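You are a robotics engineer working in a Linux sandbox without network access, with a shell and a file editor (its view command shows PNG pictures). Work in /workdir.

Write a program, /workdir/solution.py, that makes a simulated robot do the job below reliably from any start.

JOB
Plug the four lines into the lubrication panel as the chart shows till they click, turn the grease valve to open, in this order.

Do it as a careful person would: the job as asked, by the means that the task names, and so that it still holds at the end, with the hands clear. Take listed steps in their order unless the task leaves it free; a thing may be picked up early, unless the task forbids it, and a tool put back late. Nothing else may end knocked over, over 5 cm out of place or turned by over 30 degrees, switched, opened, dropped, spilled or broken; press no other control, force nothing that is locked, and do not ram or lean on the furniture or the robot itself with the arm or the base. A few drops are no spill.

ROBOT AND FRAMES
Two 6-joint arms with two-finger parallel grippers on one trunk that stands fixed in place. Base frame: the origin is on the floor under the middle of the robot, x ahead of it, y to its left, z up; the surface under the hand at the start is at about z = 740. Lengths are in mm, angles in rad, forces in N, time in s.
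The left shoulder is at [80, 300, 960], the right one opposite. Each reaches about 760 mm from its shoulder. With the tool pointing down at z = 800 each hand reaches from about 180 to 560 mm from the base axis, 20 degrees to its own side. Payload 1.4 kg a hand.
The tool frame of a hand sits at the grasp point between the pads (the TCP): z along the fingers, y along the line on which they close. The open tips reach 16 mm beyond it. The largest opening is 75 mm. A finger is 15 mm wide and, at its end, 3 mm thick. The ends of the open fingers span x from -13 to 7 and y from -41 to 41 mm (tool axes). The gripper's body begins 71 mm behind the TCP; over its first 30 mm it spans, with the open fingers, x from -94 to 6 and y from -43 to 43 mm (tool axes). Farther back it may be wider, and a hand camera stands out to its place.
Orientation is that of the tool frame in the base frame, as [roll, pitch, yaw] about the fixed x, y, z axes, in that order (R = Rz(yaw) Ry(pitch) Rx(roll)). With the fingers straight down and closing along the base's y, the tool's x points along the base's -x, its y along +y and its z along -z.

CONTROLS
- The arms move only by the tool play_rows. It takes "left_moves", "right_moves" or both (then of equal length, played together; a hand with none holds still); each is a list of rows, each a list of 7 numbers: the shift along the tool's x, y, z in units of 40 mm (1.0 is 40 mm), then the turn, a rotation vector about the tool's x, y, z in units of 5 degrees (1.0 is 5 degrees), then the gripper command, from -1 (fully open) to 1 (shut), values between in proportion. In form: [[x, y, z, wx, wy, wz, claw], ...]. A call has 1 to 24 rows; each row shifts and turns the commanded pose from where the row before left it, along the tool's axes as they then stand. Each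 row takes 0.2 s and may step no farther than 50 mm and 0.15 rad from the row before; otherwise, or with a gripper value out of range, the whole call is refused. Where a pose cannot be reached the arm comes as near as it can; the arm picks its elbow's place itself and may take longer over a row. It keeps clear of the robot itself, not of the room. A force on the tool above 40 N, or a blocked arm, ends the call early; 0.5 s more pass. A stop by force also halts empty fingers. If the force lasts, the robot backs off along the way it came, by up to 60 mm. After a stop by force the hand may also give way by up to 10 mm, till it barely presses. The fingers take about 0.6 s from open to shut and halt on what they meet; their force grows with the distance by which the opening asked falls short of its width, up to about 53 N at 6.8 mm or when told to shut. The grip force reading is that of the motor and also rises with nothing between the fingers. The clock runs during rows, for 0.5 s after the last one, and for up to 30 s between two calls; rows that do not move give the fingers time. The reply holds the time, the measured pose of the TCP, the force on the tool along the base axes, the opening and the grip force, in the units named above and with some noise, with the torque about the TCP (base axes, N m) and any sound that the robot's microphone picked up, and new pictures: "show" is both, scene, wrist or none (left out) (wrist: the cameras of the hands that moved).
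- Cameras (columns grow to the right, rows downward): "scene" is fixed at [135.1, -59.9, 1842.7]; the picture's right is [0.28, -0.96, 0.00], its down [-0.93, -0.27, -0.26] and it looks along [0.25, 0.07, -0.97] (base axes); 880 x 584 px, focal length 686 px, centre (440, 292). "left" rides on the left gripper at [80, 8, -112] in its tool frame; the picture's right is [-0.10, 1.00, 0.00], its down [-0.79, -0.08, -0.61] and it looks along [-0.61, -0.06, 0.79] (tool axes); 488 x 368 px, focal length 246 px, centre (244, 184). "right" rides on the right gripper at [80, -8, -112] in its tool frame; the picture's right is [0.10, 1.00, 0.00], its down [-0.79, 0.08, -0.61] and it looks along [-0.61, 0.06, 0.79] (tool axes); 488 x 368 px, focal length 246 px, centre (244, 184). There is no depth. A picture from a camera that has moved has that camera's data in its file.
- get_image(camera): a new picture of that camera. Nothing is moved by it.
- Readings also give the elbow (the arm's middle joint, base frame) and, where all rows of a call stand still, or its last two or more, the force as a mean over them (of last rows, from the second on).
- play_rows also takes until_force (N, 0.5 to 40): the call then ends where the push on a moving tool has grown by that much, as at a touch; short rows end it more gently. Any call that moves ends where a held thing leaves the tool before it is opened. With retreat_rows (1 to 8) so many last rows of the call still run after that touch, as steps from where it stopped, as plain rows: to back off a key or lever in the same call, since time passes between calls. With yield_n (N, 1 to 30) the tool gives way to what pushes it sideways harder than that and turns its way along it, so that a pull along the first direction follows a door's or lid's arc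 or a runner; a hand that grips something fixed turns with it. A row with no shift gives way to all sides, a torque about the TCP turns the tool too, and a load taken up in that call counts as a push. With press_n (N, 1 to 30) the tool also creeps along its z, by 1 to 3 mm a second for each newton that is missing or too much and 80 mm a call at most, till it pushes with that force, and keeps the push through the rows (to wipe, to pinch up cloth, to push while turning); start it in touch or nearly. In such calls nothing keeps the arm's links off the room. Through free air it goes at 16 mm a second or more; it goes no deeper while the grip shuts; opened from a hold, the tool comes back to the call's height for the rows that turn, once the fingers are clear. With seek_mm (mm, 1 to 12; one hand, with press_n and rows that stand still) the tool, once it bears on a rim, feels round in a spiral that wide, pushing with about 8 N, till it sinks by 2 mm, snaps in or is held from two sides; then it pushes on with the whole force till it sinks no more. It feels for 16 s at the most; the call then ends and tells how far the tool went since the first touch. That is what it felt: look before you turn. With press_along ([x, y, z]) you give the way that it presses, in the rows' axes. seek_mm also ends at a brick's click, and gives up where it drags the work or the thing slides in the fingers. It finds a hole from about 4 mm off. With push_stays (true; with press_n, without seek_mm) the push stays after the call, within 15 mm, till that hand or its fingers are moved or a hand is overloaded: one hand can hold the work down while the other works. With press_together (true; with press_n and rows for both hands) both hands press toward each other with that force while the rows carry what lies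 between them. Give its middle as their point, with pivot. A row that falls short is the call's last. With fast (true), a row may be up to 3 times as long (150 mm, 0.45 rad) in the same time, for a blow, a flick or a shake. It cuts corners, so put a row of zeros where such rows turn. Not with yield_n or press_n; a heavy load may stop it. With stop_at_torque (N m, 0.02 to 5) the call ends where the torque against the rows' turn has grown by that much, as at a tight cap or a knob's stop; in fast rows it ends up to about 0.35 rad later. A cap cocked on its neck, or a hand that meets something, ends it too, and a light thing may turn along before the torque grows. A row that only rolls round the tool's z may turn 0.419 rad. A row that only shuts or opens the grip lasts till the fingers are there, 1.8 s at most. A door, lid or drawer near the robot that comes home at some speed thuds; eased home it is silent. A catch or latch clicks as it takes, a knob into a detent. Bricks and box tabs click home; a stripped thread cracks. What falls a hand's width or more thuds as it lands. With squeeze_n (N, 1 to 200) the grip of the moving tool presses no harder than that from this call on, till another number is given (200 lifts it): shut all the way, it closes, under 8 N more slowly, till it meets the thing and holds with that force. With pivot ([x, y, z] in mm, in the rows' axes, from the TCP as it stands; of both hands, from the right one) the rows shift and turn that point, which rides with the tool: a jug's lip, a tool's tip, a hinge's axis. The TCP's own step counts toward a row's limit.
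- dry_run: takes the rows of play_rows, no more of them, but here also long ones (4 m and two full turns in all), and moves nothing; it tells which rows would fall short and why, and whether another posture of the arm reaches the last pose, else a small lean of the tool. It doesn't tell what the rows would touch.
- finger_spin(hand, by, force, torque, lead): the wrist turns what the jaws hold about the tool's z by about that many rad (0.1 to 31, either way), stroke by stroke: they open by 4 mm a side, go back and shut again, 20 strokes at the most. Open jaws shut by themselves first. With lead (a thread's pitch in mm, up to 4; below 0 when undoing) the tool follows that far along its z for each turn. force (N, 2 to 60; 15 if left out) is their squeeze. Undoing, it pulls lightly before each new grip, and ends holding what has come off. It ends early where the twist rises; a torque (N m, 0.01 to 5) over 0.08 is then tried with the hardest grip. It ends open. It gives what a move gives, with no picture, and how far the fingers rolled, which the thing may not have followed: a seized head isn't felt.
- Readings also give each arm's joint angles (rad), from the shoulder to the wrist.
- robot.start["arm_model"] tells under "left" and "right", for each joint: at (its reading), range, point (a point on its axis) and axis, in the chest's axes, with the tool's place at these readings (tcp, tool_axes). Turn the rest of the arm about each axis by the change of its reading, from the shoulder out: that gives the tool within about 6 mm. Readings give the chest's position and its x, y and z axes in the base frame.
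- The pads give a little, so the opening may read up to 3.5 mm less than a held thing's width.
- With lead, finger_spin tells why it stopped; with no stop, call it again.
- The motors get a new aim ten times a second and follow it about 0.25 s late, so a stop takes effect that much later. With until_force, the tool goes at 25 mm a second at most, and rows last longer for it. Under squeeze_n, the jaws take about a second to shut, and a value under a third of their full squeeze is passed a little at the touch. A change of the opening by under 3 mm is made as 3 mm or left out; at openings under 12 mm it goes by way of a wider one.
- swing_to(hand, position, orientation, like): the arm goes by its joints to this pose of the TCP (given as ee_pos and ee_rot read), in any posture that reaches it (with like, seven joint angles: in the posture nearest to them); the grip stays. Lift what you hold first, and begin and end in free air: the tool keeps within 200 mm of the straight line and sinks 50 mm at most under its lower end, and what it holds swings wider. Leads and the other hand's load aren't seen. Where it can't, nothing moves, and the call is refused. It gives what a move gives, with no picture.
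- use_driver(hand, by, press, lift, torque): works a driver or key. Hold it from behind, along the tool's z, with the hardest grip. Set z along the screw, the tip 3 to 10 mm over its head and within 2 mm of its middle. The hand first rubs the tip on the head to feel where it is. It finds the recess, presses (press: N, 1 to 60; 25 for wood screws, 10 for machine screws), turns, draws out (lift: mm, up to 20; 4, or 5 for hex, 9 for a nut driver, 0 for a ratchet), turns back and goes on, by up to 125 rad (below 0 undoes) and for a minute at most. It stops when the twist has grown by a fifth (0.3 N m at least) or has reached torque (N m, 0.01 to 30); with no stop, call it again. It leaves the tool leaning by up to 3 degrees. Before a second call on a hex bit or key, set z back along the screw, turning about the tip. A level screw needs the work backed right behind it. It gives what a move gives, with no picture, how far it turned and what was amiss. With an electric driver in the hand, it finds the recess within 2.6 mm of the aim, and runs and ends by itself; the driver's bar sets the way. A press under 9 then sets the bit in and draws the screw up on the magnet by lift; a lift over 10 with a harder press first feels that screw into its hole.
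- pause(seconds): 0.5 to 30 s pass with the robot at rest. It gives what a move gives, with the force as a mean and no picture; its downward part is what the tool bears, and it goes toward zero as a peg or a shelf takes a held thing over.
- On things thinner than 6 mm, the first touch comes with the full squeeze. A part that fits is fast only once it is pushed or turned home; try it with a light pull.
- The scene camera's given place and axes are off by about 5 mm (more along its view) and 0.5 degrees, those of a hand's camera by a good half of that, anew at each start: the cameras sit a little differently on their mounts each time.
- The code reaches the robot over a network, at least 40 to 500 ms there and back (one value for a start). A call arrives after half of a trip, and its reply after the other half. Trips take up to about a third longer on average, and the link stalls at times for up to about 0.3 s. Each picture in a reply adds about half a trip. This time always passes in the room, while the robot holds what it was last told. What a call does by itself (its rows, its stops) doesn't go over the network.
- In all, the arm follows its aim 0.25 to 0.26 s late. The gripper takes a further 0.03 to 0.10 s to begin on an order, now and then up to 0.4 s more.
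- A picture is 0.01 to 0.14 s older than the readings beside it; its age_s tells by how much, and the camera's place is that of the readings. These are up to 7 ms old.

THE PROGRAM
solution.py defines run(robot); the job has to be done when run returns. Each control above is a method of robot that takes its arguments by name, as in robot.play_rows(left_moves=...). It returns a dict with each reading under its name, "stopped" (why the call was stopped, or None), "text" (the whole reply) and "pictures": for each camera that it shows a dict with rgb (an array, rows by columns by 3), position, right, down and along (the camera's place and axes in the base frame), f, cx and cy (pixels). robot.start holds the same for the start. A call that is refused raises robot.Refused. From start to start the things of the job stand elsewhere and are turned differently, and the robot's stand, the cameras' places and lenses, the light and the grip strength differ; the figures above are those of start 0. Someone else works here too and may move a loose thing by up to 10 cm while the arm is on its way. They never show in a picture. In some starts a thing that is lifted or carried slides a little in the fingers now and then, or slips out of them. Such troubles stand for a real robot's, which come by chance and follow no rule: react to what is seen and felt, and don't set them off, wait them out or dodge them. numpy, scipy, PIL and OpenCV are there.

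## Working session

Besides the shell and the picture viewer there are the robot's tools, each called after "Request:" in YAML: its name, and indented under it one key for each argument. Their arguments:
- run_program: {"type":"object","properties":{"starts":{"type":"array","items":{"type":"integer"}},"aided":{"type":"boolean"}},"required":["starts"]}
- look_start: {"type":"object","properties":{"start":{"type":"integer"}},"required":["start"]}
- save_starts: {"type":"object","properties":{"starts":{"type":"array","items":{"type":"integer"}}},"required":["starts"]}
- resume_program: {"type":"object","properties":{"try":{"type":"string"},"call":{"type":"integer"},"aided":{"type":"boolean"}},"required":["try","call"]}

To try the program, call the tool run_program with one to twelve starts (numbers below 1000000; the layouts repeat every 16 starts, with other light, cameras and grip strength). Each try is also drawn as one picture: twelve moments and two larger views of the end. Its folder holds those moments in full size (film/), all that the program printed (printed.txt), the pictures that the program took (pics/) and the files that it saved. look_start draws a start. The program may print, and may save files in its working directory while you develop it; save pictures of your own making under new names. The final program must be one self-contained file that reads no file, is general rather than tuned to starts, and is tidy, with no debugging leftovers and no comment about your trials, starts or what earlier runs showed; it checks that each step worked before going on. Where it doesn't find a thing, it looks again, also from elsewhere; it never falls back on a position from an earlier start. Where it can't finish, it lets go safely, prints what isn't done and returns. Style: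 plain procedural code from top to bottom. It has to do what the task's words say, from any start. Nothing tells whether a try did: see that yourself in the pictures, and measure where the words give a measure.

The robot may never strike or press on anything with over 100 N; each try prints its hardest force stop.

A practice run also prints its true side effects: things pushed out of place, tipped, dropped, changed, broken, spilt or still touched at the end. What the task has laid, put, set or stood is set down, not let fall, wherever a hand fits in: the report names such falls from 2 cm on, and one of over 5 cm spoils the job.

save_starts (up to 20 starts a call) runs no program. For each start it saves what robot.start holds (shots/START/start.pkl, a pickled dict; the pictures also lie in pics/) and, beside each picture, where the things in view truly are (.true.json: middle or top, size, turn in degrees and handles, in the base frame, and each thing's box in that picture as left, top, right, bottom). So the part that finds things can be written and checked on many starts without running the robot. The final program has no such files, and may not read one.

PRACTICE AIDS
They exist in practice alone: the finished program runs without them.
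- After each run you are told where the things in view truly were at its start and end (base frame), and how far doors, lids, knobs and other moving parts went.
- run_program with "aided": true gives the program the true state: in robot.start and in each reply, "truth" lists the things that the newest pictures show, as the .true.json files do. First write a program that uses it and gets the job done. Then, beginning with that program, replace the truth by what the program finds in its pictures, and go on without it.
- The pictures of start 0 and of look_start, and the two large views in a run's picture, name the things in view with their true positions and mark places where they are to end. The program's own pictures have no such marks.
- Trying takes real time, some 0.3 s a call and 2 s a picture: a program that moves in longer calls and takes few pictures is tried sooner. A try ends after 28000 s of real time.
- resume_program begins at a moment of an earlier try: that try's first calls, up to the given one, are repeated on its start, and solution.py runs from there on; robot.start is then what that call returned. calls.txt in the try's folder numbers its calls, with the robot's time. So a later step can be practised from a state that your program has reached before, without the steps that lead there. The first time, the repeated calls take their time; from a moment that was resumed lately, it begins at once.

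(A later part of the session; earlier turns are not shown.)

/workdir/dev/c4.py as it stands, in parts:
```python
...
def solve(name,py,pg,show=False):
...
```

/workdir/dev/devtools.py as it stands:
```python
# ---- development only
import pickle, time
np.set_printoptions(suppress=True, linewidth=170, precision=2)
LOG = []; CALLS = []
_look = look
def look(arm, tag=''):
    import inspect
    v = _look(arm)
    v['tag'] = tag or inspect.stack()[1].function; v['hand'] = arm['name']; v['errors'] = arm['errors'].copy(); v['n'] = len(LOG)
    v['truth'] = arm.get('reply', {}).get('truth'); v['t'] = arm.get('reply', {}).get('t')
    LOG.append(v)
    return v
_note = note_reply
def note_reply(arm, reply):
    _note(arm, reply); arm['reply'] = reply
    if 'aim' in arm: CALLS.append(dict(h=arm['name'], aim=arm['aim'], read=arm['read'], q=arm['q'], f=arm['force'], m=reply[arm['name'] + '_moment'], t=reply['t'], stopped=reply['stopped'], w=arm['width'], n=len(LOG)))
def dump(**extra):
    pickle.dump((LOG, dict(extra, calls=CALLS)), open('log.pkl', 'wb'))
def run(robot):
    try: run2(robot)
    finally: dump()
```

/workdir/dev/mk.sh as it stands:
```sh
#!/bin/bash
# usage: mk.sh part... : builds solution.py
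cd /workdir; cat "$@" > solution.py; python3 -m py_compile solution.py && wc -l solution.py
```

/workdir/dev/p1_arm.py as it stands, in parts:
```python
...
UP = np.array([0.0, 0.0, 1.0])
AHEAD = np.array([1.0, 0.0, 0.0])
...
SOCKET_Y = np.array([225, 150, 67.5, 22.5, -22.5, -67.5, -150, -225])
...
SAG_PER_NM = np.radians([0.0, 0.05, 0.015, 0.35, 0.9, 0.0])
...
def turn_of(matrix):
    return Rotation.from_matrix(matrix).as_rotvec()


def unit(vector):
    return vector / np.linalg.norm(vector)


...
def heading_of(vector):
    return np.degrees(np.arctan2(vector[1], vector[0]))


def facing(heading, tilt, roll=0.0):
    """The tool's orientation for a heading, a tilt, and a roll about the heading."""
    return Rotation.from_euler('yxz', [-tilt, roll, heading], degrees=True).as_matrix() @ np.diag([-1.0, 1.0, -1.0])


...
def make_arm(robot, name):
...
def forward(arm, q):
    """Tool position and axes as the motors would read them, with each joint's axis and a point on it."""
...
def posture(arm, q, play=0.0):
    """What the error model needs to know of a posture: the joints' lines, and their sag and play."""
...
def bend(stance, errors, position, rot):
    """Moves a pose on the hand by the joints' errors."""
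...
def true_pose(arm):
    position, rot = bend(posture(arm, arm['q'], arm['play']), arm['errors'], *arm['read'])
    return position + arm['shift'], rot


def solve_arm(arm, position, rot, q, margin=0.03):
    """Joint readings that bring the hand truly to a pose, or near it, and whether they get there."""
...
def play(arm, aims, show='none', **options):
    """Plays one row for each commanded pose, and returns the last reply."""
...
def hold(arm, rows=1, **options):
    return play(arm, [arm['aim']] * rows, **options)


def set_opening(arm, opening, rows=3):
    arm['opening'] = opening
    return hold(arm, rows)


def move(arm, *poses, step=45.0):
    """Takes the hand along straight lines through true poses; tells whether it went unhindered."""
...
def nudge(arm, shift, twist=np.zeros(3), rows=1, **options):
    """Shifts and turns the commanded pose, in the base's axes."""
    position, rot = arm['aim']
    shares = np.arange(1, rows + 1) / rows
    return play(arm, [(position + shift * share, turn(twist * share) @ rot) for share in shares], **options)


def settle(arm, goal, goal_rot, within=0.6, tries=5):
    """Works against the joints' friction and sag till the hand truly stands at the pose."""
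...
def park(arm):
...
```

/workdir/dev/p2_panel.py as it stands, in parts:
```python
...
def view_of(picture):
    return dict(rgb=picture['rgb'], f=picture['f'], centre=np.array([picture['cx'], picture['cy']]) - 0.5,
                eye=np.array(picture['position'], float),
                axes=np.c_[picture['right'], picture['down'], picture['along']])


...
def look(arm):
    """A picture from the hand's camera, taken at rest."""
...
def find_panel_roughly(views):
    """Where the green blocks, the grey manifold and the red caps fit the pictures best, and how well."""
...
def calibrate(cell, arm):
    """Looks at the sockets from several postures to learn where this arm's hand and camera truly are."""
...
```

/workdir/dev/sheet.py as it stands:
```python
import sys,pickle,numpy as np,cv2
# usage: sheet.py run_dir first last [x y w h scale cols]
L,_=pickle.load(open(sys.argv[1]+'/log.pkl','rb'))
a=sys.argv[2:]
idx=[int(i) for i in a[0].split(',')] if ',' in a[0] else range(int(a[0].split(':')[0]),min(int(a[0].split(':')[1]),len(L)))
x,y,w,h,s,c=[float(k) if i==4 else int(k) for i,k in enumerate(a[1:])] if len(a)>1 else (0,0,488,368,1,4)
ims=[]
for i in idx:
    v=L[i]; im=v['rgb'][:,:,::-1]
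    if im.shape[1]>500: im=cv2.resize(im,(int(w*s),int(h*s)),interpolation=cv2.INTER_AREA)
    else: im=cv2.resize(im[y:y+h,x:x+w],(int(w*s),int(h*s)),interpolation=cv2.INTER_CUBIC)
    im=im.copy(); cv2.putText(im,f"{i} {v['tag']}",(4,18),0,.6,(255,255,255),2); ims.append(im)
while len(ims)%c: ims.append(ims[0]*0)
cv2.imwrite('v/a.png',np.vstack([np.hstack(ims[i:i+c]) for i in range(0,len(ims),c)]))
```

View /workdir/v/a.png

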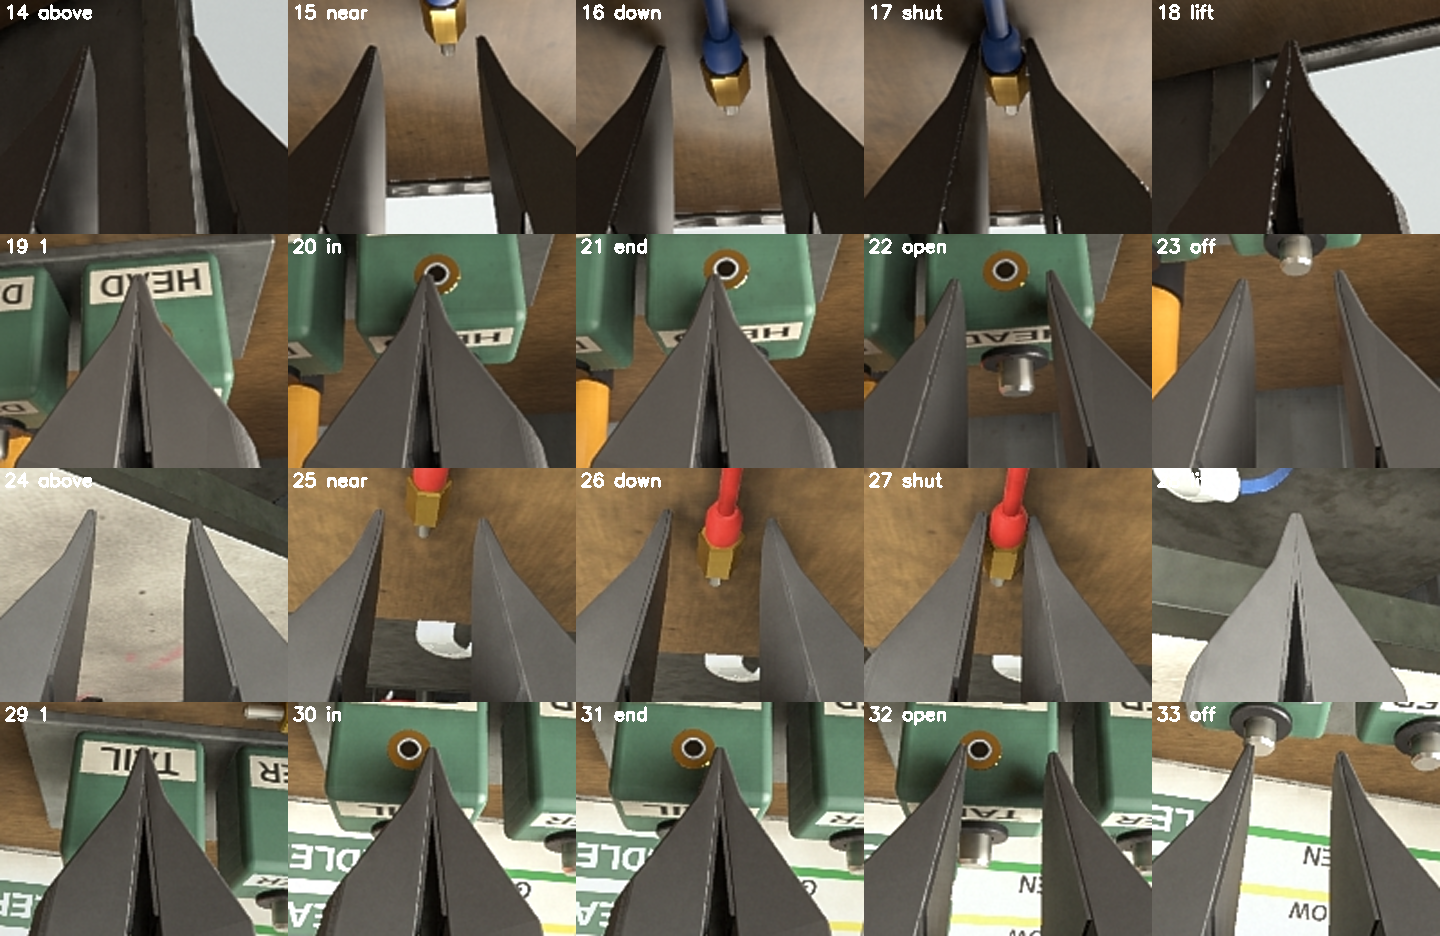

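```bash
cd /workdir && sed -i "s/stopped=reply\['stopped'\], w=/stopped=reply['stopped'], text=reply['text'], w=/" dev/devtools.py && cat >> dev/devtools.py <<'EOF'
def extra(r): return [l for l in r['text'].split('\n') if not l.startswith(('left_','right_','chest','t:','left joints','right joints','stops so far'))]
KP=np.array([80,80,80,10,10,10.])
def qaim(arm):
    q=arm['q'].copy()
    for _ in range(30):
        p,Q,ax,pt=forward(arm,q); miss=np.r_[(arm['aim'][0]-p)/300,turn_of(arm['aim'][1]@Q.T)]
        q=q+np.linalg.solve(np.r_[np.cross(ax,p-pt).T/300,ax.T],miss)*0.7
    return q
EOF
cat > dev/e7.py <<'EOF'
def run2(robot):
    st=robot.start
    cell=dict(arms=[make_arm(robot,'left'),make_arm(robot,'right')])
    o,s=find_panel_roughly([view_of(st['pictures']['scene'])]); print('rough',o,s)
    cell['origin']=cell['rough_origin']=o
    for arm in cell['arms']:
        print(calibrate(cell,arm),cell['origin'],arm['errors'],[len(p) for _,p in arm['sightings']])
    for colour,k,hand in (('blue',0,0),('red',7,1)):
        arm=cell['arms'][hand]
        T=[t for t in st['truth'] if t['name'].startswith(colour)]
        c=max((np.array(t['centre']) for t in T if 'plug' in t['name']),key=lambda c:c[1]*arm['side'])
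        e=max((np.array(k) for k in T[0]['corners']),key=lambda c:c[1]*arm['side']); d=unit(c-e); hd=heading_of(d)
        tilt=25; R=facing(hd,tilt); 
        c[2]=cell['table']+7
        P=c-d*13+UP*10.5
        arm['opening']=32
        move(arm,(P+UP*70,R)); look(arm,'above')
        move(arm,(P+UP*25,R)); settle(arm,P+UP*25,R); look(arm,'near')
        for h in (12,5):
            nudge(arm,P+UP*h-true_pose(arm)[0])
        for i in range(8):
            p=true_pose(arm)[0]; nudge(arm,(P-p)*[.7,.7,0]-UP*3); p2=true_pose(arm)[0]; print(p2-P,arm['force'])
            if p2[2]-p[2]>-0.6 and i>0: break
        look(arm,'down')
        r=set_opening(arm,0,5); print('width',arm['width'],true_pose(arm)[0]-P,arm['force']); look(arm,'shut')
        p,Q=true_pose(arm); c[2]=p[2]-10.5; tipl=Q.T@(c+d*26-p); tipl[1]=0; print('tip in tool',tipl)
        move(arm,(P+UP*60,R),step=20); look(arm,'lift'); print('width',arm['width'])
        S=cell['origin']+[0,SOCKET_Y[k],0]; R=facing(0,tilt); G=S-R@tipl
        def rep(k,r):
            p,Q=true_pose(arm); print(k,'t',r['t'],'tip',p+Q@tipl-S,np.degrees(turn_of(Q@R.T)),'F',arm['force'],arm['width'],extra(r))
        move(arm,(G+[-50,0,25],R),(G+[-30,0,0],R),step=20)
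        print('width',arm['width'])
        if arm['width']<5: park(arm); continue
        for h in (20,10,5,3,2,1):
            p,Q=true_pose(arm); r=nudge(arm,G-AHEAD*h-p,turn_of(R@Q.T))
        rep(h,r)
        look(arm,'1')
        def push(dF,rows=2,still=0):
            p,Q,ax,pt=forward(arm,arm['q']); tau=np.cross(ax,p+Q@tipl-pt)@AHEAD*dF/1000
            qa=qaim(arm)
            aims=[forward(arm,qa+tau/KP*s)[:2] for s in np.arange(1,rows+1)/rows]
            return play(arm,aims+aims[-1:]*still)
        for k in range(5):
            r=push(1.5); rep(k,r)
        look(arm,'in')
        r=push(22,rows=4); rep('hard',r)
        look(arm,'end')
        p,Q=true_pose(arm); move(arm,(p,Q))
        rep('relax',hold(arm))
        set_opening(arm,28); look(arm,'open')
        p,Q=true_pose(arm)
        move(arm,(p+[-10,0,50],R),step=20); look(arm,'off')
        park(arm)
    arm=cell['arms'][0]
    move(arm,(np.array([240,200,800.]),facing(0,25)))
    for i in range(3):
        r=nudge(arm,np.array([-15,0,0.])); print(arm['aim'][0],arm['read'][0],extra(r))
EOF
dev/mk.sh dev/p1_arm.py dev/p2_panel.py dev/devtools.py dev/e7.py
```

```text
518 solution.py
```

Request:
run_program:
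  starts: [0]
  aided: true

```text
start 0: the program ran to its end; ended at 150 s after 118 calls; force stops 0; side effects: none; picture: runs/009_start0/film.png
truly, at the start (base frame, mm): red grease line middle [407.0, -75.0, 744.0]; red line plug middle [404.0, 179.0, 747.0], turned 92.0 degrees; red line plug middle [408.0, -329.0, 747.0], turned 82.0 degrees; yellow grease line middle [328.0, 182.0, 744.0]; yellow line plug middle [329.0, 436.0, 747.0], turned 96.0 degrees; yellow line plug middle [328.0, -72.0, 747.0], turned 88.0 degrees; blue grease line middle [437.0, 150.0, 744.0]; blue line plug middle [424.0, 404.0, 747.0], turned 92.0 degrees; blue line plug middle [449.0, -104.0, 747.0], turned 92.0 degrees; green grease line middle [283.0, -65.0, 744.0]; green line plug middle [286.0, 189.0, 747.0], turned 91.0 degrees; green line plug middle [282.0, -319.0, 747.0], turned 90.0 degrees; grease valve middle [540.0, 17.0, 826.0], turned to 0.0 degrees (shut 0.0, open 90.0); safety goggles middle [500.0, -630.0, 672.0], turned -60.0 degrees; grease line chart middle [785.0, -117.0, 873.0], turned -99.0 degrees
truly, at the end (base frame, mm): red grease line middle [377.0, -45.0, 744.0]; red line plug middle [406.0, 191.0, 747.0], turned 102.0 degrees; red line plug middle [446.0, -221.0, 747.0], turned -119.0 degrees; yellow grease line middle [328.0, 183.0, 744.0]; yellow line plug middle [329.0, 437.0, 747.0], turned 88.0 degrees; yellow line plug middle [325.0, -71.0, 747.0], turned 85.0 degrees; blue grease line middle [375.0, 114.0, 757.0]; blue line plug middle [458.0, 285.0, 790.0], turned -114.0 degrees; blue line plug middle [450.0, -113.0, 747.0], turned -148.0 degrees; green grease line middle [283.0, -65.0, 744.0]; green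 line plug middle [286.0, 189.0, 747.0], turned 91.0 degrees; green line plug middle [282.0, -319.0, 747.0], turned 90.0 degrees; grease valve middle [540.0, 17.0, 826.0], turned to 0.0 degrees (shut 0.0, open 90.0); safety goggles middle [500.0, -630.0, 672.0], turned -60.0 degrees
truly, parts that move: grease valve turns from 0 (shut) to 90 (open) degrees: 0 at the start, 0 to 0 on the way, 0 at the end
68  1.21 -1.32  0.26  5.74 -0.07  0.09 -0.04  0.05 -0.01  0.34] [7, 5, 2, 4, 3, 6, 5]
True [466.13  60.44 784.29] [ 0.29  0.55 -0.35 -5.85 -1.11  0.36  5.4  -0.22  0.51  0.09 -0.05 -0.02  0.09 -1.66  1.66] [8, 5, 2, 5, 5, 6, 5]
[-2.54 -1.21  1.94] [-3.4 -0.3  2.9]
[-2.69 -0.4   1.43] [-4.9 -1.1  4.3]
width 14.4 [-1.81 -0.22  1.71] [-2.7 -1.8  2.8]
tip in tool [-31.06   0.    26.04]
width 14.4
width 14.4
1 t 79.7 tip [-1.2  -0.99  0.55] [-0.13 -0.25  0.02] F [-4.2  0.  -1.7] 14.4 []
0 t 81.6 tip [ 2.16 -0.32  0.97] [-0.09 -0.65  0.16] F [-4.3  1.5 -1. ] 14.4 []
1 t 82.6 tip [ 3.5  -0.14  1.16] [-0.09 -1.05  0.16] F [-4.4  0.2 -0.7] 14.4 []
2 t 83.6 tip [ 4.12 -0.31  1.48] [-0.15 -1.22  0.25] F [-9.7 -0.6 -0.8] 14.4 []
3 t 84.6 tip [5.28 0.29 1.92] [-0.06 -1.62  0.3 ] F [ 1.6  0.4 -2.5] 14.4 []
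4 t 85.6 tip [ 6.04 -0.13  2.08] [-0.16 -1.61  0.13] F [-9.4  0.1 -3.1] 14.4 []
hard t 88.8 tip [13.02  0.    4.96] [-0.15 -3.2   0.21] F [-5.7  0.8 -2. ] 14.4 ['stopped in row 8 (left hand): the arm was blocked; the commanded pose is now the measured one']
relax t 91.2 tip [12.95  0.09  4.75] [-0.15 -3.32  0.16] F [-0.9 -0.5 -1. ] 14.4 []
[ 0.71 -0.07  2.86] [-0.1 -0.1  2.3]
[ 0.68 -0.67  2.84] [0.2 0.  4.4]
width 14.4 [-2.85 -0.9   2.98] [-1.   0.3  4.2]
tip in tool [-30.18   0.    25.51]
width 14.4
width 14.4
1 t 127.3 tip [-1.47 -0.47 -0.32] [-0.05  0.15 -0.09] F [-2.2 -0.8  0.6] 14.4 []
0 t 129.2 tip [-0.85 -0.09 -0.02] [-0.11  0.14 -0.  ] F [-4.9 -1.1 -1.1] 14.4 []
1 t 130.2 tip [-0.31 -0.6   0.05] [-0.38 -0.1   0.04] F [-0.5  0.6 -0.5] 14.4 []
2 t 131.2 tip [ 0.06 -0.56 -0.1 ] [-0.37 -0.15 -0.02] F [-7.4 -1.1  0.1] 14.4 []
3 t 132.2 tip [ 0.5  -0.54 -0.3 ] [-0.37 -0.26 -0.02] F [-12.9  -2.8   1.1] 14.4 []
4 t 133.2 tip [ 1.   -0.38  0.02] [-0.37 -0.38  0.09] F [-10.1  -0.1  -1. ] 14.4 []
hard t 136.3 tip [-19.83  -4.92  -3.78] [-1.32  4.2   0.88] F [-7.9 -3.4 -0.5] 14.4 ['stopped in row 8 (right hand): the arm was blocked; the commanded pose is now the measured one']
relax t 138.7 tip [ 1.66 -1.94  2.8 ] [-0.62 -1.08  0.12] F [-5.1 -1.6  4.1] 14.4 []
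[229.22 200.15 796.69] [244.1 206.9 799.2] []
[214.22 200.15 796.69] [244.1 206.9 799.2] ["left hand out of reach, approached as far as the arm can: row 1 (row 1: the arm would meet the robot's body; short by 15.0 mm and 0.0 rad)"]
[199.22 200.15 796.69] [244.1 206.9 799.1] ["left hand out of reach, approached as far as the arm can: row 1 (row 1: the arm would meet the robot's body; short by 15.0 mm and 0.0 rad)"]
```

```bash
cd /workdir && cat runs/009_start0/printed.txt | cut -c1-360 | head -32; python3 dev/sheet.py runs/009_start0 14:42 164 130 160 130 1.8 5
```

```text
rough [485.  55. 790.] 1.2794873
True [466.33  58.31 786.22] [ 0.92  0.11  0.81 -3.37  1.68  1.21 -1.32  0.26  5.74 -0.07  0.09 -0.04  0.05 -0.01  0.34] [7, 5, 2, 4, 3, 6, 5]
True [466.13  60.44 784.29] [ 0.29  0.55 -0.35 -5.85 -1.11  0.36  5.4  -0.22  0.51  0.09 -0.05 -0.02  0.09 -1.66  1.66] [8, 5, 2, 5, 5, 6, 5]
[-2.54 -1.21  1.94] [-3.4 -0.3  2.9]
[-2.69 -0.4   1.43] [-4.9 -1.1  4.3]
width 14.4 [-1.81 -0.22  1.71] [-2.7 -1.8  2.8]
tip in tool [-31.06   0.    26.04]
width 14.4
width 14.4
1 t 79.7 tip [-1.2  -0.99  0.55] [-0.13 -0.25  0.02] F [-4.2  0.  -1.7] 14.4 []
0 t 81.6 tip [ 2.16 -0.32  0.97] [-0.09 -0.65  0.16] F [-4.3  1.5 -1. ] 14.4 []
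1 t 82.6 tip [ 3.5  -0.14  1.16] [-0.09 -1.05  0.16] F [-4.4  0.2 -0.7] 14.4 []
2 t 83.6 tip [ 4.12 -0.31  1.48] [-0.15 -1.22  0.25] F [-9.7 -0.6 -0.8] 14.4 []
3 t 84.6 tip [5.28 0.29 1.92] [-0.06 -1.62  0.3 ] F [ 1.6  0.4 -2.5] 14.4 []
4 t 85.6 tip [ 6.04 -0.13  2.08] [-0.16 -1.61  0.13] F [-9.4  0.1 -3.1] 14.4 []
hard t 88.8 tip [13.02  0.    4.96] [-0.15 -3.2   0.21] F [-5.7  0.8 -2. ] 14.4 ['stopped in row 8 (left hand): the arm was blocked; the commanded pose is now the measured one']
relax t 91.2 tip [12.95  0.09  4.75] [-0.15 -3.32  0.16] F [-0.9 -0.5 -1. ] 14.4 []
[ 0.71 -0.07  2.86] [-0.1 -0.1  2.3]
[ 0.68 -0.67  2.84] [0.2 0.  4.4]
width 14.4 [-2.85 -0.9   2.98] [-1.   0.3  4.2]
tip in tool [-30.18   0.    25.51]
width 14.4
width 14.4
1 t 127.3 tip [-1.47 -0.47 -0.32] [-0.05  0.15 -0.09] F [-2.2 -0.8  0.6] 14.4 []
0 t 129.2 tip [-0.85 -0.09 -0.02] [-0.11  0.14 -0.  ] F [-4.9 -1.1 -1.1] 14.4 []
1 t 130.2 tip [-0.31 -0.6   0.05] [-0.38 -0.1   0.04] F [-0.5  0.6 -0.5] 14.4 []
2 t 131.2 tip [ 0.06 -0.56 -0.1 ] [-0.37 -0.15 -0.02] F [-7.4 -1.1  0.1] 14.4 []
3 t 132.2 tip [ 0.5  -0.54 -0.3 ] [-0.37 -0.26 -0.02] F [-12.9  -2.8   1.1] 14.4 []
4 t 133.2 tip [ 1.   -0.38  0.02] [-0.37 -0.38  0.09] F [-10.1  -0.1  -1. ] 14.4 []
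hard t 136.3 tip [-19.83  -4.92  -3.78] [-1.32  4.2   0.88] F [-7.9 -3.4 -0.5] 14.4 ['stopped in row 8 (right hand): the arm was blocked; the commanded pose is now the measured one']
relax t 138.7 tip [ 1.66 -1.94  2.8 ] [-0.62 -1.08  0.12] F [-5.1 -1.6  4.1] 14.4 []
[229.22 200.15 796.69] [244.1 206.9 799.2] []
```

View /workdir/v/a.png

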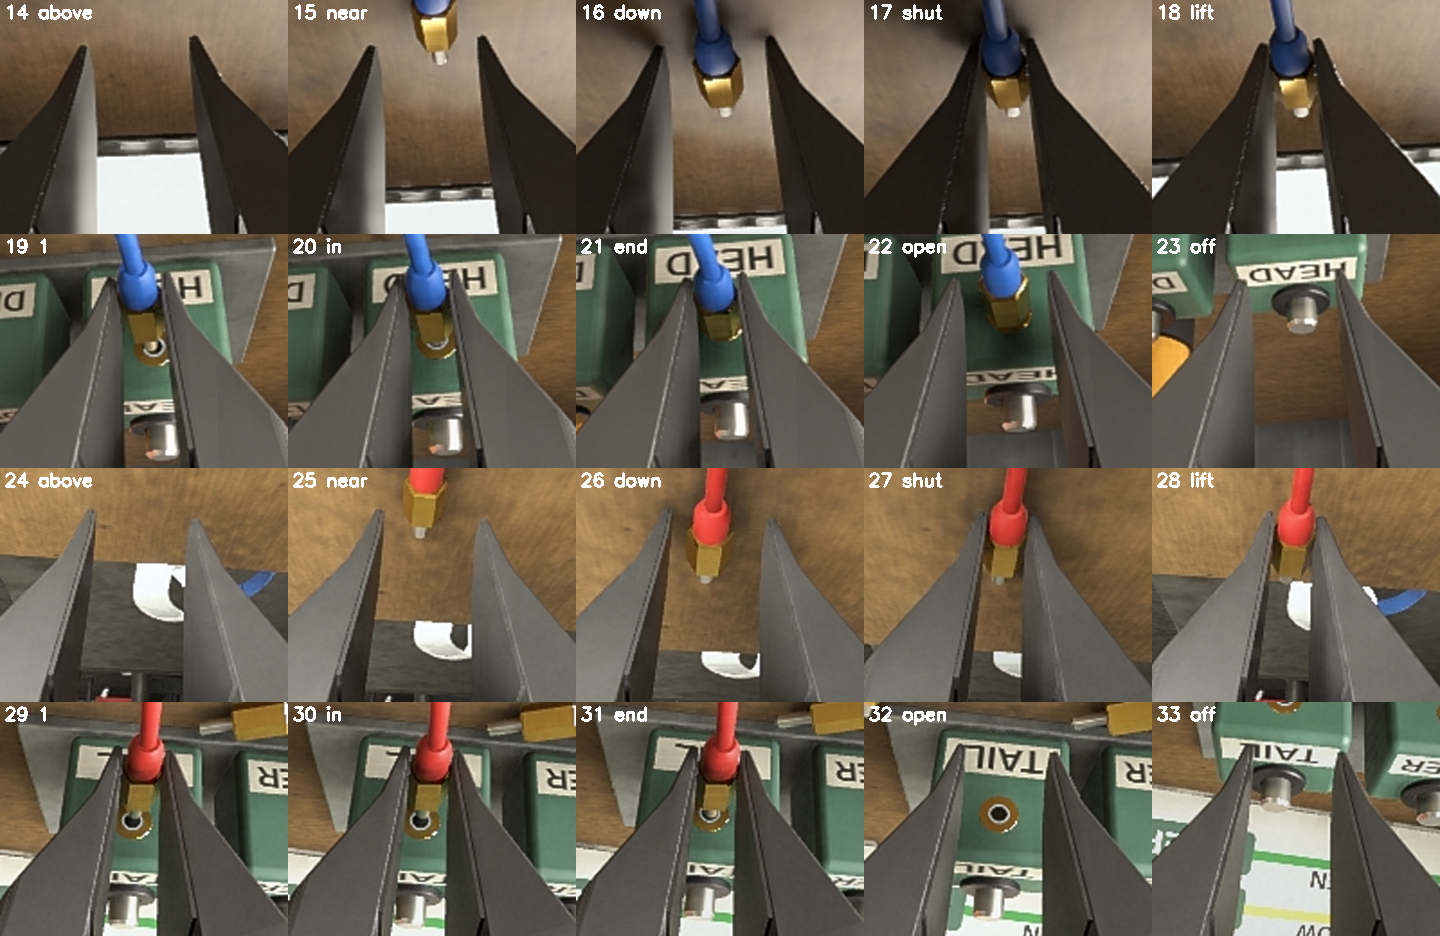

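View /workdir/v/a.png

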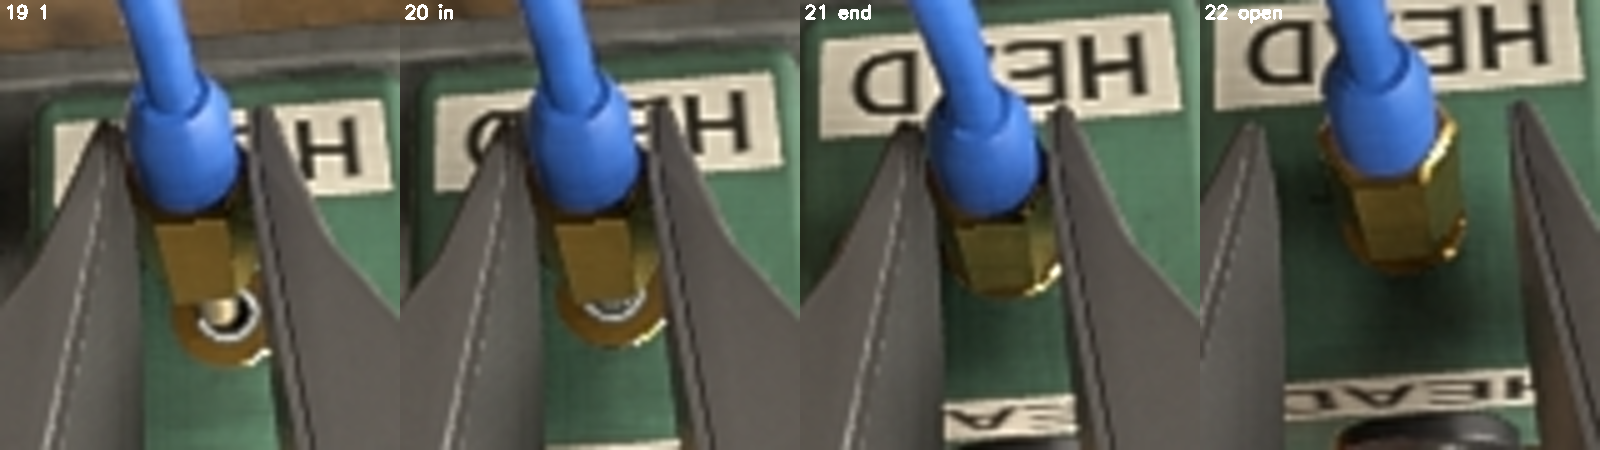

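```bash
cd /workdir && cat > dev/e8.py <<'EOF'
def grab(cell,arm,st,colour,tilt=25):
    T=[t for t in st['truth'] if t['name'].startswith(colour)]
    c=max((np.array(t['centre']) for t in T if 'plug' in t['name']),key=lambda c:c[1]*arm['side'])
    e=max((np.array(k) for k in T[0]['corners']),key=lambda c:c[1]*arm['side']); d=unit(c-e); hd=heading_of(d)
    R=facing(hd,tilt); c[2]=cell['table']+7
    P=c-d*13+UP*10.5
    arm['opening']=32
    move(arm,(P+UP*70,R)); look(arm,'above')
    move(arm,(P+UP*25,R)); settle(arm,P+UP*25,R); look(arm,'near')
    for h in (12,5):
        nudge(arm,P+UP*h-true_pose(arm)[0])
    for i in range(8):
        p=true_pose(arm)[0]; nudge(arm,(P-p)*[.7,.7,0]-UP*3); p2=true_pose(arm)[0]
        if p2[2]-p[2]>-0.6 and i>0: break
    look(arm,'down')
    r=set_opening(arm,0,5); print('width',arm['width'],true_pose(arm)[0]-P,arm['force']); look(arm,'shut')
    p,Q=true_pose(arm); c[2]=p[2]-10.5; tipl=Q.T@(c+d*26-p); tipl[1]=0; print('tip in tool',tipl, np.degrees(turn_of(Q@R.T)))
    move(arm,(P+UP*60,R),step=20); look(arm,'lift'); print('width',arm['width'])
    return tipl
def run2(robot):
    st=robot.start
    cell=dict(arms=[make_arm(robot,'left'),make_arm(robot,'right')])
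    o,s=find_panel_roughly([view_of(st['pictures']['scene'])]); print('rough',o,s)
    cell['origin']=cell['rough_origin']=o
    for arm in cell['arms']:
        print(calibrate(cell,arm),cell['origin'],arm['errors'],[len(p) for _,p in arm['sightings']])
    for colour,k,hand,fudge in (('blue',0,0,[0,0.5,0]),('red',7,1,[0,-1.5,0.8])):
        arm=cell['arms'][hand]; tilt=25
        tipl=grab(cell,arm,st,colour)
        S=cell['origin']+[0,SOCKET_Y[k],0]+fudge; R=facing(0,tilt); G=S-R@tipl
        move(arm,(G+[-50,0,25],R),(G+[-30,0,0],R),step=20)
        print('width',arm['width'])
        if arm['width']<5: park(arm); continue
        for h in (20,10,5,3,2,1):
            p,Q=true_pose(arm); r=nudge(arm,G-AHEAD*h-p,turn_of(R@Q.T))
        look(arm,'1')
        bias=qaim(arm)-arm['q']
        p,Q,ax,pt=forward(arm,arm['q']); lev=np.cross(ax,p+Q@tipl-pt); JF=lev@AHEAD/1000
        J=np.r_[lev.T,ax.T]
        def state(F):
            s=posture(arm,arm['q'],arm['play']); s['give']=s['give']-SAG_PER_NM*JF*F
            p,Q=bend(s,arm['errors'],*arm['read']); p=p+arm['shift']
            return np.r_[p+Q@tipl-S,turn_of(Q@R.T)]
        F=0; e=state(0)
        for i in range(16):
            qg,_=solve_arm(arm,G+AHEAD*min(e[0]+3,17),R,arm['q'])
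            r=play(arm,[forward(arm,qg+bias+JF*F*(1/KP+SAG_PER_NM))[:2]])
            e2=state(F); print(i,'F',F,e2[:3],np.degrees(e2[3:]),arm['force'],arm['width'],extra(r),[k for k in r if 'ound' in k])
            if r['stopped'] or 'click' in r['text']: break
            bias=bias-0.4*np.linalg.solve(J,e2*[0,1,1,1,1,1])
            if e2[0]-e[0]<1.5: F+=2
            e=e2
            if i%4==3: look(arm,f'in{i}')
        look(arm,'end')
        p,Q=true_pose(arm); move(arm,(p,Q))
        print('relax',state(0))
        set_opening(arm,28); look(arm,'open')
        p,Q=true_pose(arm)
        move(arm,(p+[-10,0,50],R),step=20); look(arm,'off')
        park(arm)
EOF
dev/mk.sh dev/p1_arm.py dev/p2_panel.py dev/devtools.py dev/e8.py
```

```text
521 solution.py
```

Request:
run_program:
  starts: [0]
  aided: true

```text
start 0: the program ran to its end; ended at 148 s after 121 calls; force stops 0; side effects: none; picture: runs/010_start0/film.png
truly, at the start (base frame, mm): red grease line middle [407.0, -75.0, 744.0]; red line plug middle [404.0, 179.0, 747.0], turned 92.0 degrees; red line plug middle [408.0, -329.0, 747.0], turned 82.0 degrees; yellow grease line middle [328.0, 182.0, 744.0]; yellow line plug middle [329.0, 436.0, 747.0], turned 96.0 degrees; yellow line plug middle [328.0, -72.0, 747.0], turned 88.0 degrees; blue grease line middle [437.0, 150.0, 744.0]; blue line plug middle [424.0, 404.0, 747.0], turned 92.0 degrees; blue line plug middle [449.0, -104.0, 747.0], turned 92.0 degrees; green grease line middle [283.0, -65.0, 744.0]; green line plug middle [286.0, 189.0, 747.0], turned 91.0 degrees; green line plug middle [282.0, -319.0, 747.0], turned 90.0 degrees; grease valve middle [540.0, 17.0, 826.0], turned to 0.0 degrees (shut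 0.0, open 90.0); safety goggles middle [500.0, -630.0, 672.0], turned -60.0 degrees; grease line chart middle [785.0, -117.0, 873.0], turned -99.0 degrees
truly, at the end (base frame, mm): red grease line middle [378.0, -38.0, 756.0]; red line plug middle [406.0, 191.0, 747.0], turned 18.0 degrees; red line plug middle [454.0, -165.0, 790.0], turned 104.0 degrees; yellow grease line middle [328.0, 182.0, 744.0]; yellow line plug middle [329.0, 436.0, 747.0], turned 107.0 degrees; yellow line plug middle [327.0, -72.0, 747.0], turned 10.0 degrees; blue grease line middle [377.0, 113.0, 755.0]; blue line plug middle [454.0, 285.0, 789.0], turned -28.0 degrees; blue line plug middle [452.0, -116.0, 747.0], turned -152.0 degrees; green grease line middle [283.0, -65.0, 744.0]; green line plug middle [286.0, 189.0, 747.0], turned 91.0 degrees; green line plug middle [282.0, -319.0, 747.0], turned 90.0 degrees; grease valve middle [540.0, 17.0, 826.0], turned to 0.0 degrees (shut 0.0, open 90.0); safety goggles middle [500.0, -630.0, 672.0], turned -60.0 degrees
truly, parts that move: grease valve turns from 0 (shut) to 90 (open) degrees: 0 at the start, 0 to 0 on the way, 0 at the end
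rough [485.  55. 790.] 1.2794873
True [467.22  59.13 786.87] [ 0.47 -0.1   0.37 -2.21  1.37  0.93 -2.8   0.72  3.04 -0.02  0.12 -0.04  0.04 -0.01  0.28] [7, 5, 3, 4, 4, 6, 5]
True [467.17  61.14 786.1 ] [ 0.19  0.81 -0.65 -5.83 -0.91  0.36  3.52 -0.11 -1.89 -0.02  0.03 -0.05  0.01 -1.66  0.61] [8, 5, 2, 5, 5, 6, 5]
width 14.4 [0.73 0.18 0.06] [-1.6 -0.2  1.9]
tip in tool [-30.68   0.    26.05] [ 0.22 -0.15 -0.36]
width 14.4
width 14.4
0 F 0 [-0.02 -0.08 -0.76] [0.05 0.11 0.16] [-5.1  1.4  0.8] 14.4 [] []
1 F 0 [ 0.85 -0.25 -1.17] [0.   0.34 0.08] [-2.7  1.6  0. ] 14.4 [] []
2 F 2 [ 1.86  0.21 -1.69] [0.1  0.32 0.01] [-8.3  0.   1.4] 14.4 [] []
3 F 4 [ 2.26 -0.48 -1.69] [ 0.09  0.24 -0.05] [-6.7 -0.3 -5.3] 14.4 [] []
4 F 6 [ 3.23  0.49 -2.08] [0.19 0.05 0.11] [-8.1  0.  -2. ] 14.4 [] []
5 F 8 [ 3.91 -0.25 -2.29] [ 0.02  0.09 -0.08] [-13.9   0.6  -5.1] 14.4 [] []
6 F 10 [ 6.71 -0.64 -1.68] [ 0.06 -0.33 -0.18] [-12.3  -0.2  -4.2] 14.4 [] []
7 F 10 [ 4.   -0.83 -3.68] [ 0.04  1.09 -0.2 ] [-0.1 -0.7 -1. ] 14.4 ['stopped in row 1 (left hand): the arm was blocked; the commanded pose is now the measured one'] []
relax [ 8.72 -0.61 -1.08  0.   -0.   -0.  ]
width 14.4 [-4.71 -0.53 -0.15] [-0.1  0.4  3.9]
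tip in tool [-30.38   0.    25.82] [-0.18  0.7   0.14]
width 14.4
width 14.4
0 F 0 [-1.19  0.03 -0.51] [ 0.16  0.28 -0.02] [-2.   0.2 -0.3] 14.4 [] []
1 F 2 [ 0.68  0.43 -0.86] [0.44 0.15 0.14] [-6.6 -0.7 -2.6] 14.4 [] []
2 F 2 [ 1.71  0.45 -0.56] [0.31 0.14 0.26] [-2.7  0.1 -2.9] 14.4 [] []
3 F 4 [ 1.51  0.49 -1.35] [0.34 0.25 0.3 ] [-8.8 -1.4 -1.6] 14.4 [] []
4 F 6 [ 2.09  0.66 -1.22] [0.48 0.3  0.21] [-3.4  0.7 -3.9] 14.4 [] []
5 F 8 [ 5.32  0.59 -2.13] [0.52 0.01 0.02] [-11.2  -2.3  -5.3] 14.4 [] []
6 F 8 [ 6.14  0.8  -2.29] [0.35 0.12 0.17] [-16.   -2.9  -3.4] 14.4 [] []
7 F 10 [ 6.45  0.71 -2.29] [0.32 0.1  0.13] [-12.7  -1.6  -4.3] 14.4 [] []
8 F 12 [ 6.47  0.96 -2.56] [0.4  0.16 0.14] [-14.   -1.5  -4.1] 14.4 [] []
9 F 14 [ 1.64 -0.61 -3.84] [0.03 1.43 0.38] [-0.5 -0.6 -0.9] 14.4 ['stopped in row 1 (right hand): the arm was blocked; the commanded pose is now the measured one'] []
relax [ 8.43 -1.27 -0.2  -0.   -0.   -0.  ]
```

```bash
cd /workdir && cat runs/010_start0/printed.txt | cut -c1-260 | head -28; python3 dev/sheet.py runs/010_start0 14:50 204 130 80 90 2.8 8
```

```text
rough [485.  55. 790.] 1.2794873
True [467.22  59.13 786.87] [ 0.47 -0.1   0.37 -2.21  1.37  0.93 -2.8   0.72  3.04 -0.02  0.12 -0.04  0.04 -0.01  0.28] [7, 5, 3, 4, 4, 6, 5]
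True [467.17  61.14 786.1 ] [ 0.19  0.81 -0.65 -5.83 -0.91  0.36  3.52 -0.11 -1.89 -0.02  0.03 -0.05  0.01 -1.66  0.61] [8, 5, 2, 5, 5, 6, 5]
width 14.4 [0.73 0.18 0.06] [-1.6 -0.2  1.9]
tip in tool [-30.68   0.    26.05] [ 0.22 -0.15 -0.36]
width 14.4
width 14.4
0 F 0 [-0.02 -0.08 -0.76] [0.05 0.11 0.16] [-5.1  1.4  0.8] 14.4 [] []
1 F 0 [ 0.85 -0.25 -1.17] [0.   0.34 0.08] [-2.7  1.6  0. ] 14.4 [] []
2 F 2 [ 1.86  0.21 -1.69] [0.1  0.32 0.01] [-8.3  0.   1.4] 14.4 [] []
3 F 4 [ 2.26 -0.48 -1.69] [ 0.09  0.24 -0.05] [-6.7 -0.3 -5.3] 14.4 [] []
4 F 6 [ 3.23  0.49 -2.08] [0.19 0.05 0.11] [-8.1  0.  -2. ] 14.4 [] []
5 F 8 [ 3.91 -0.25 -2.29] [ 0.02  0.09 -0.08] [-13.9   0.6  -5.1] 14.4 [] []
6 F 10 [ 6.71 -0.64 -1.68] [ 0.06 -0.33 -0.18] [-12.3  -0.2  -4.2] 14.4 [] []
7 F 10 [ 4.   -0.83 -3.68] [ 0.04  1.09 -0.2 ] [-0.1 -0.7 -1. ] 14.4 ['stopped in row 1 (left hand): the arm was blocked; the commanded pose is now the measured one'] []
relax [ 8.72 -0.61 -1.08  0.   -0.   -0.  ]
width 14.4 [-4.71 -0.53 -0.15] [-0.1  0.4  3.9]
tip in tool [-30.38   0.    25.82] [-0.18  0.7   0.14]
width 14.4
width 14.4
0 F 0 [-1.19  0.03 -0.51] [ 0.16  0.28 -0.02] [-2.   0.2 -0.3] 14.4 [] []
1 F 2 [ 0.68  0.43 -0.86] [0.44 0.15 0.14] [-6.6 -0.7 -2.6] 14.4 [] []
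2 F 2 [ 1.71  0.45 -0.56] [0.31 0.14 0.26] [-2.7  0.1 -2.9] 14.4 [] []
3 F 4 [ 1.51  0.49 -1.35] [0.34 0.25 0.3 ] [-8.8 -1.4 -1.6] 14.4 [] []
4 F 6 [ 2.09  0.66 -1.22] [0.48 0.3  0.21] [-3.4  0.7 -3.9] 14.4 [] []
5 F 8 [ 5.32  0.59 -2.13] [0.52 0.01 0.02] [-11.2  -2.3  -5.3] 14.4 [] []
6 F 8 [ 6.14  0.8  -2.29] [0.35 0.12 0.17] [-16.   -2.9  -3.4] 14.4 [] []
7 F 10 [ 6.45  0.71 -2.29] [0.32 0.1  0.13] [-12.7  -1.6  -4.3] 14.4 [] []
```

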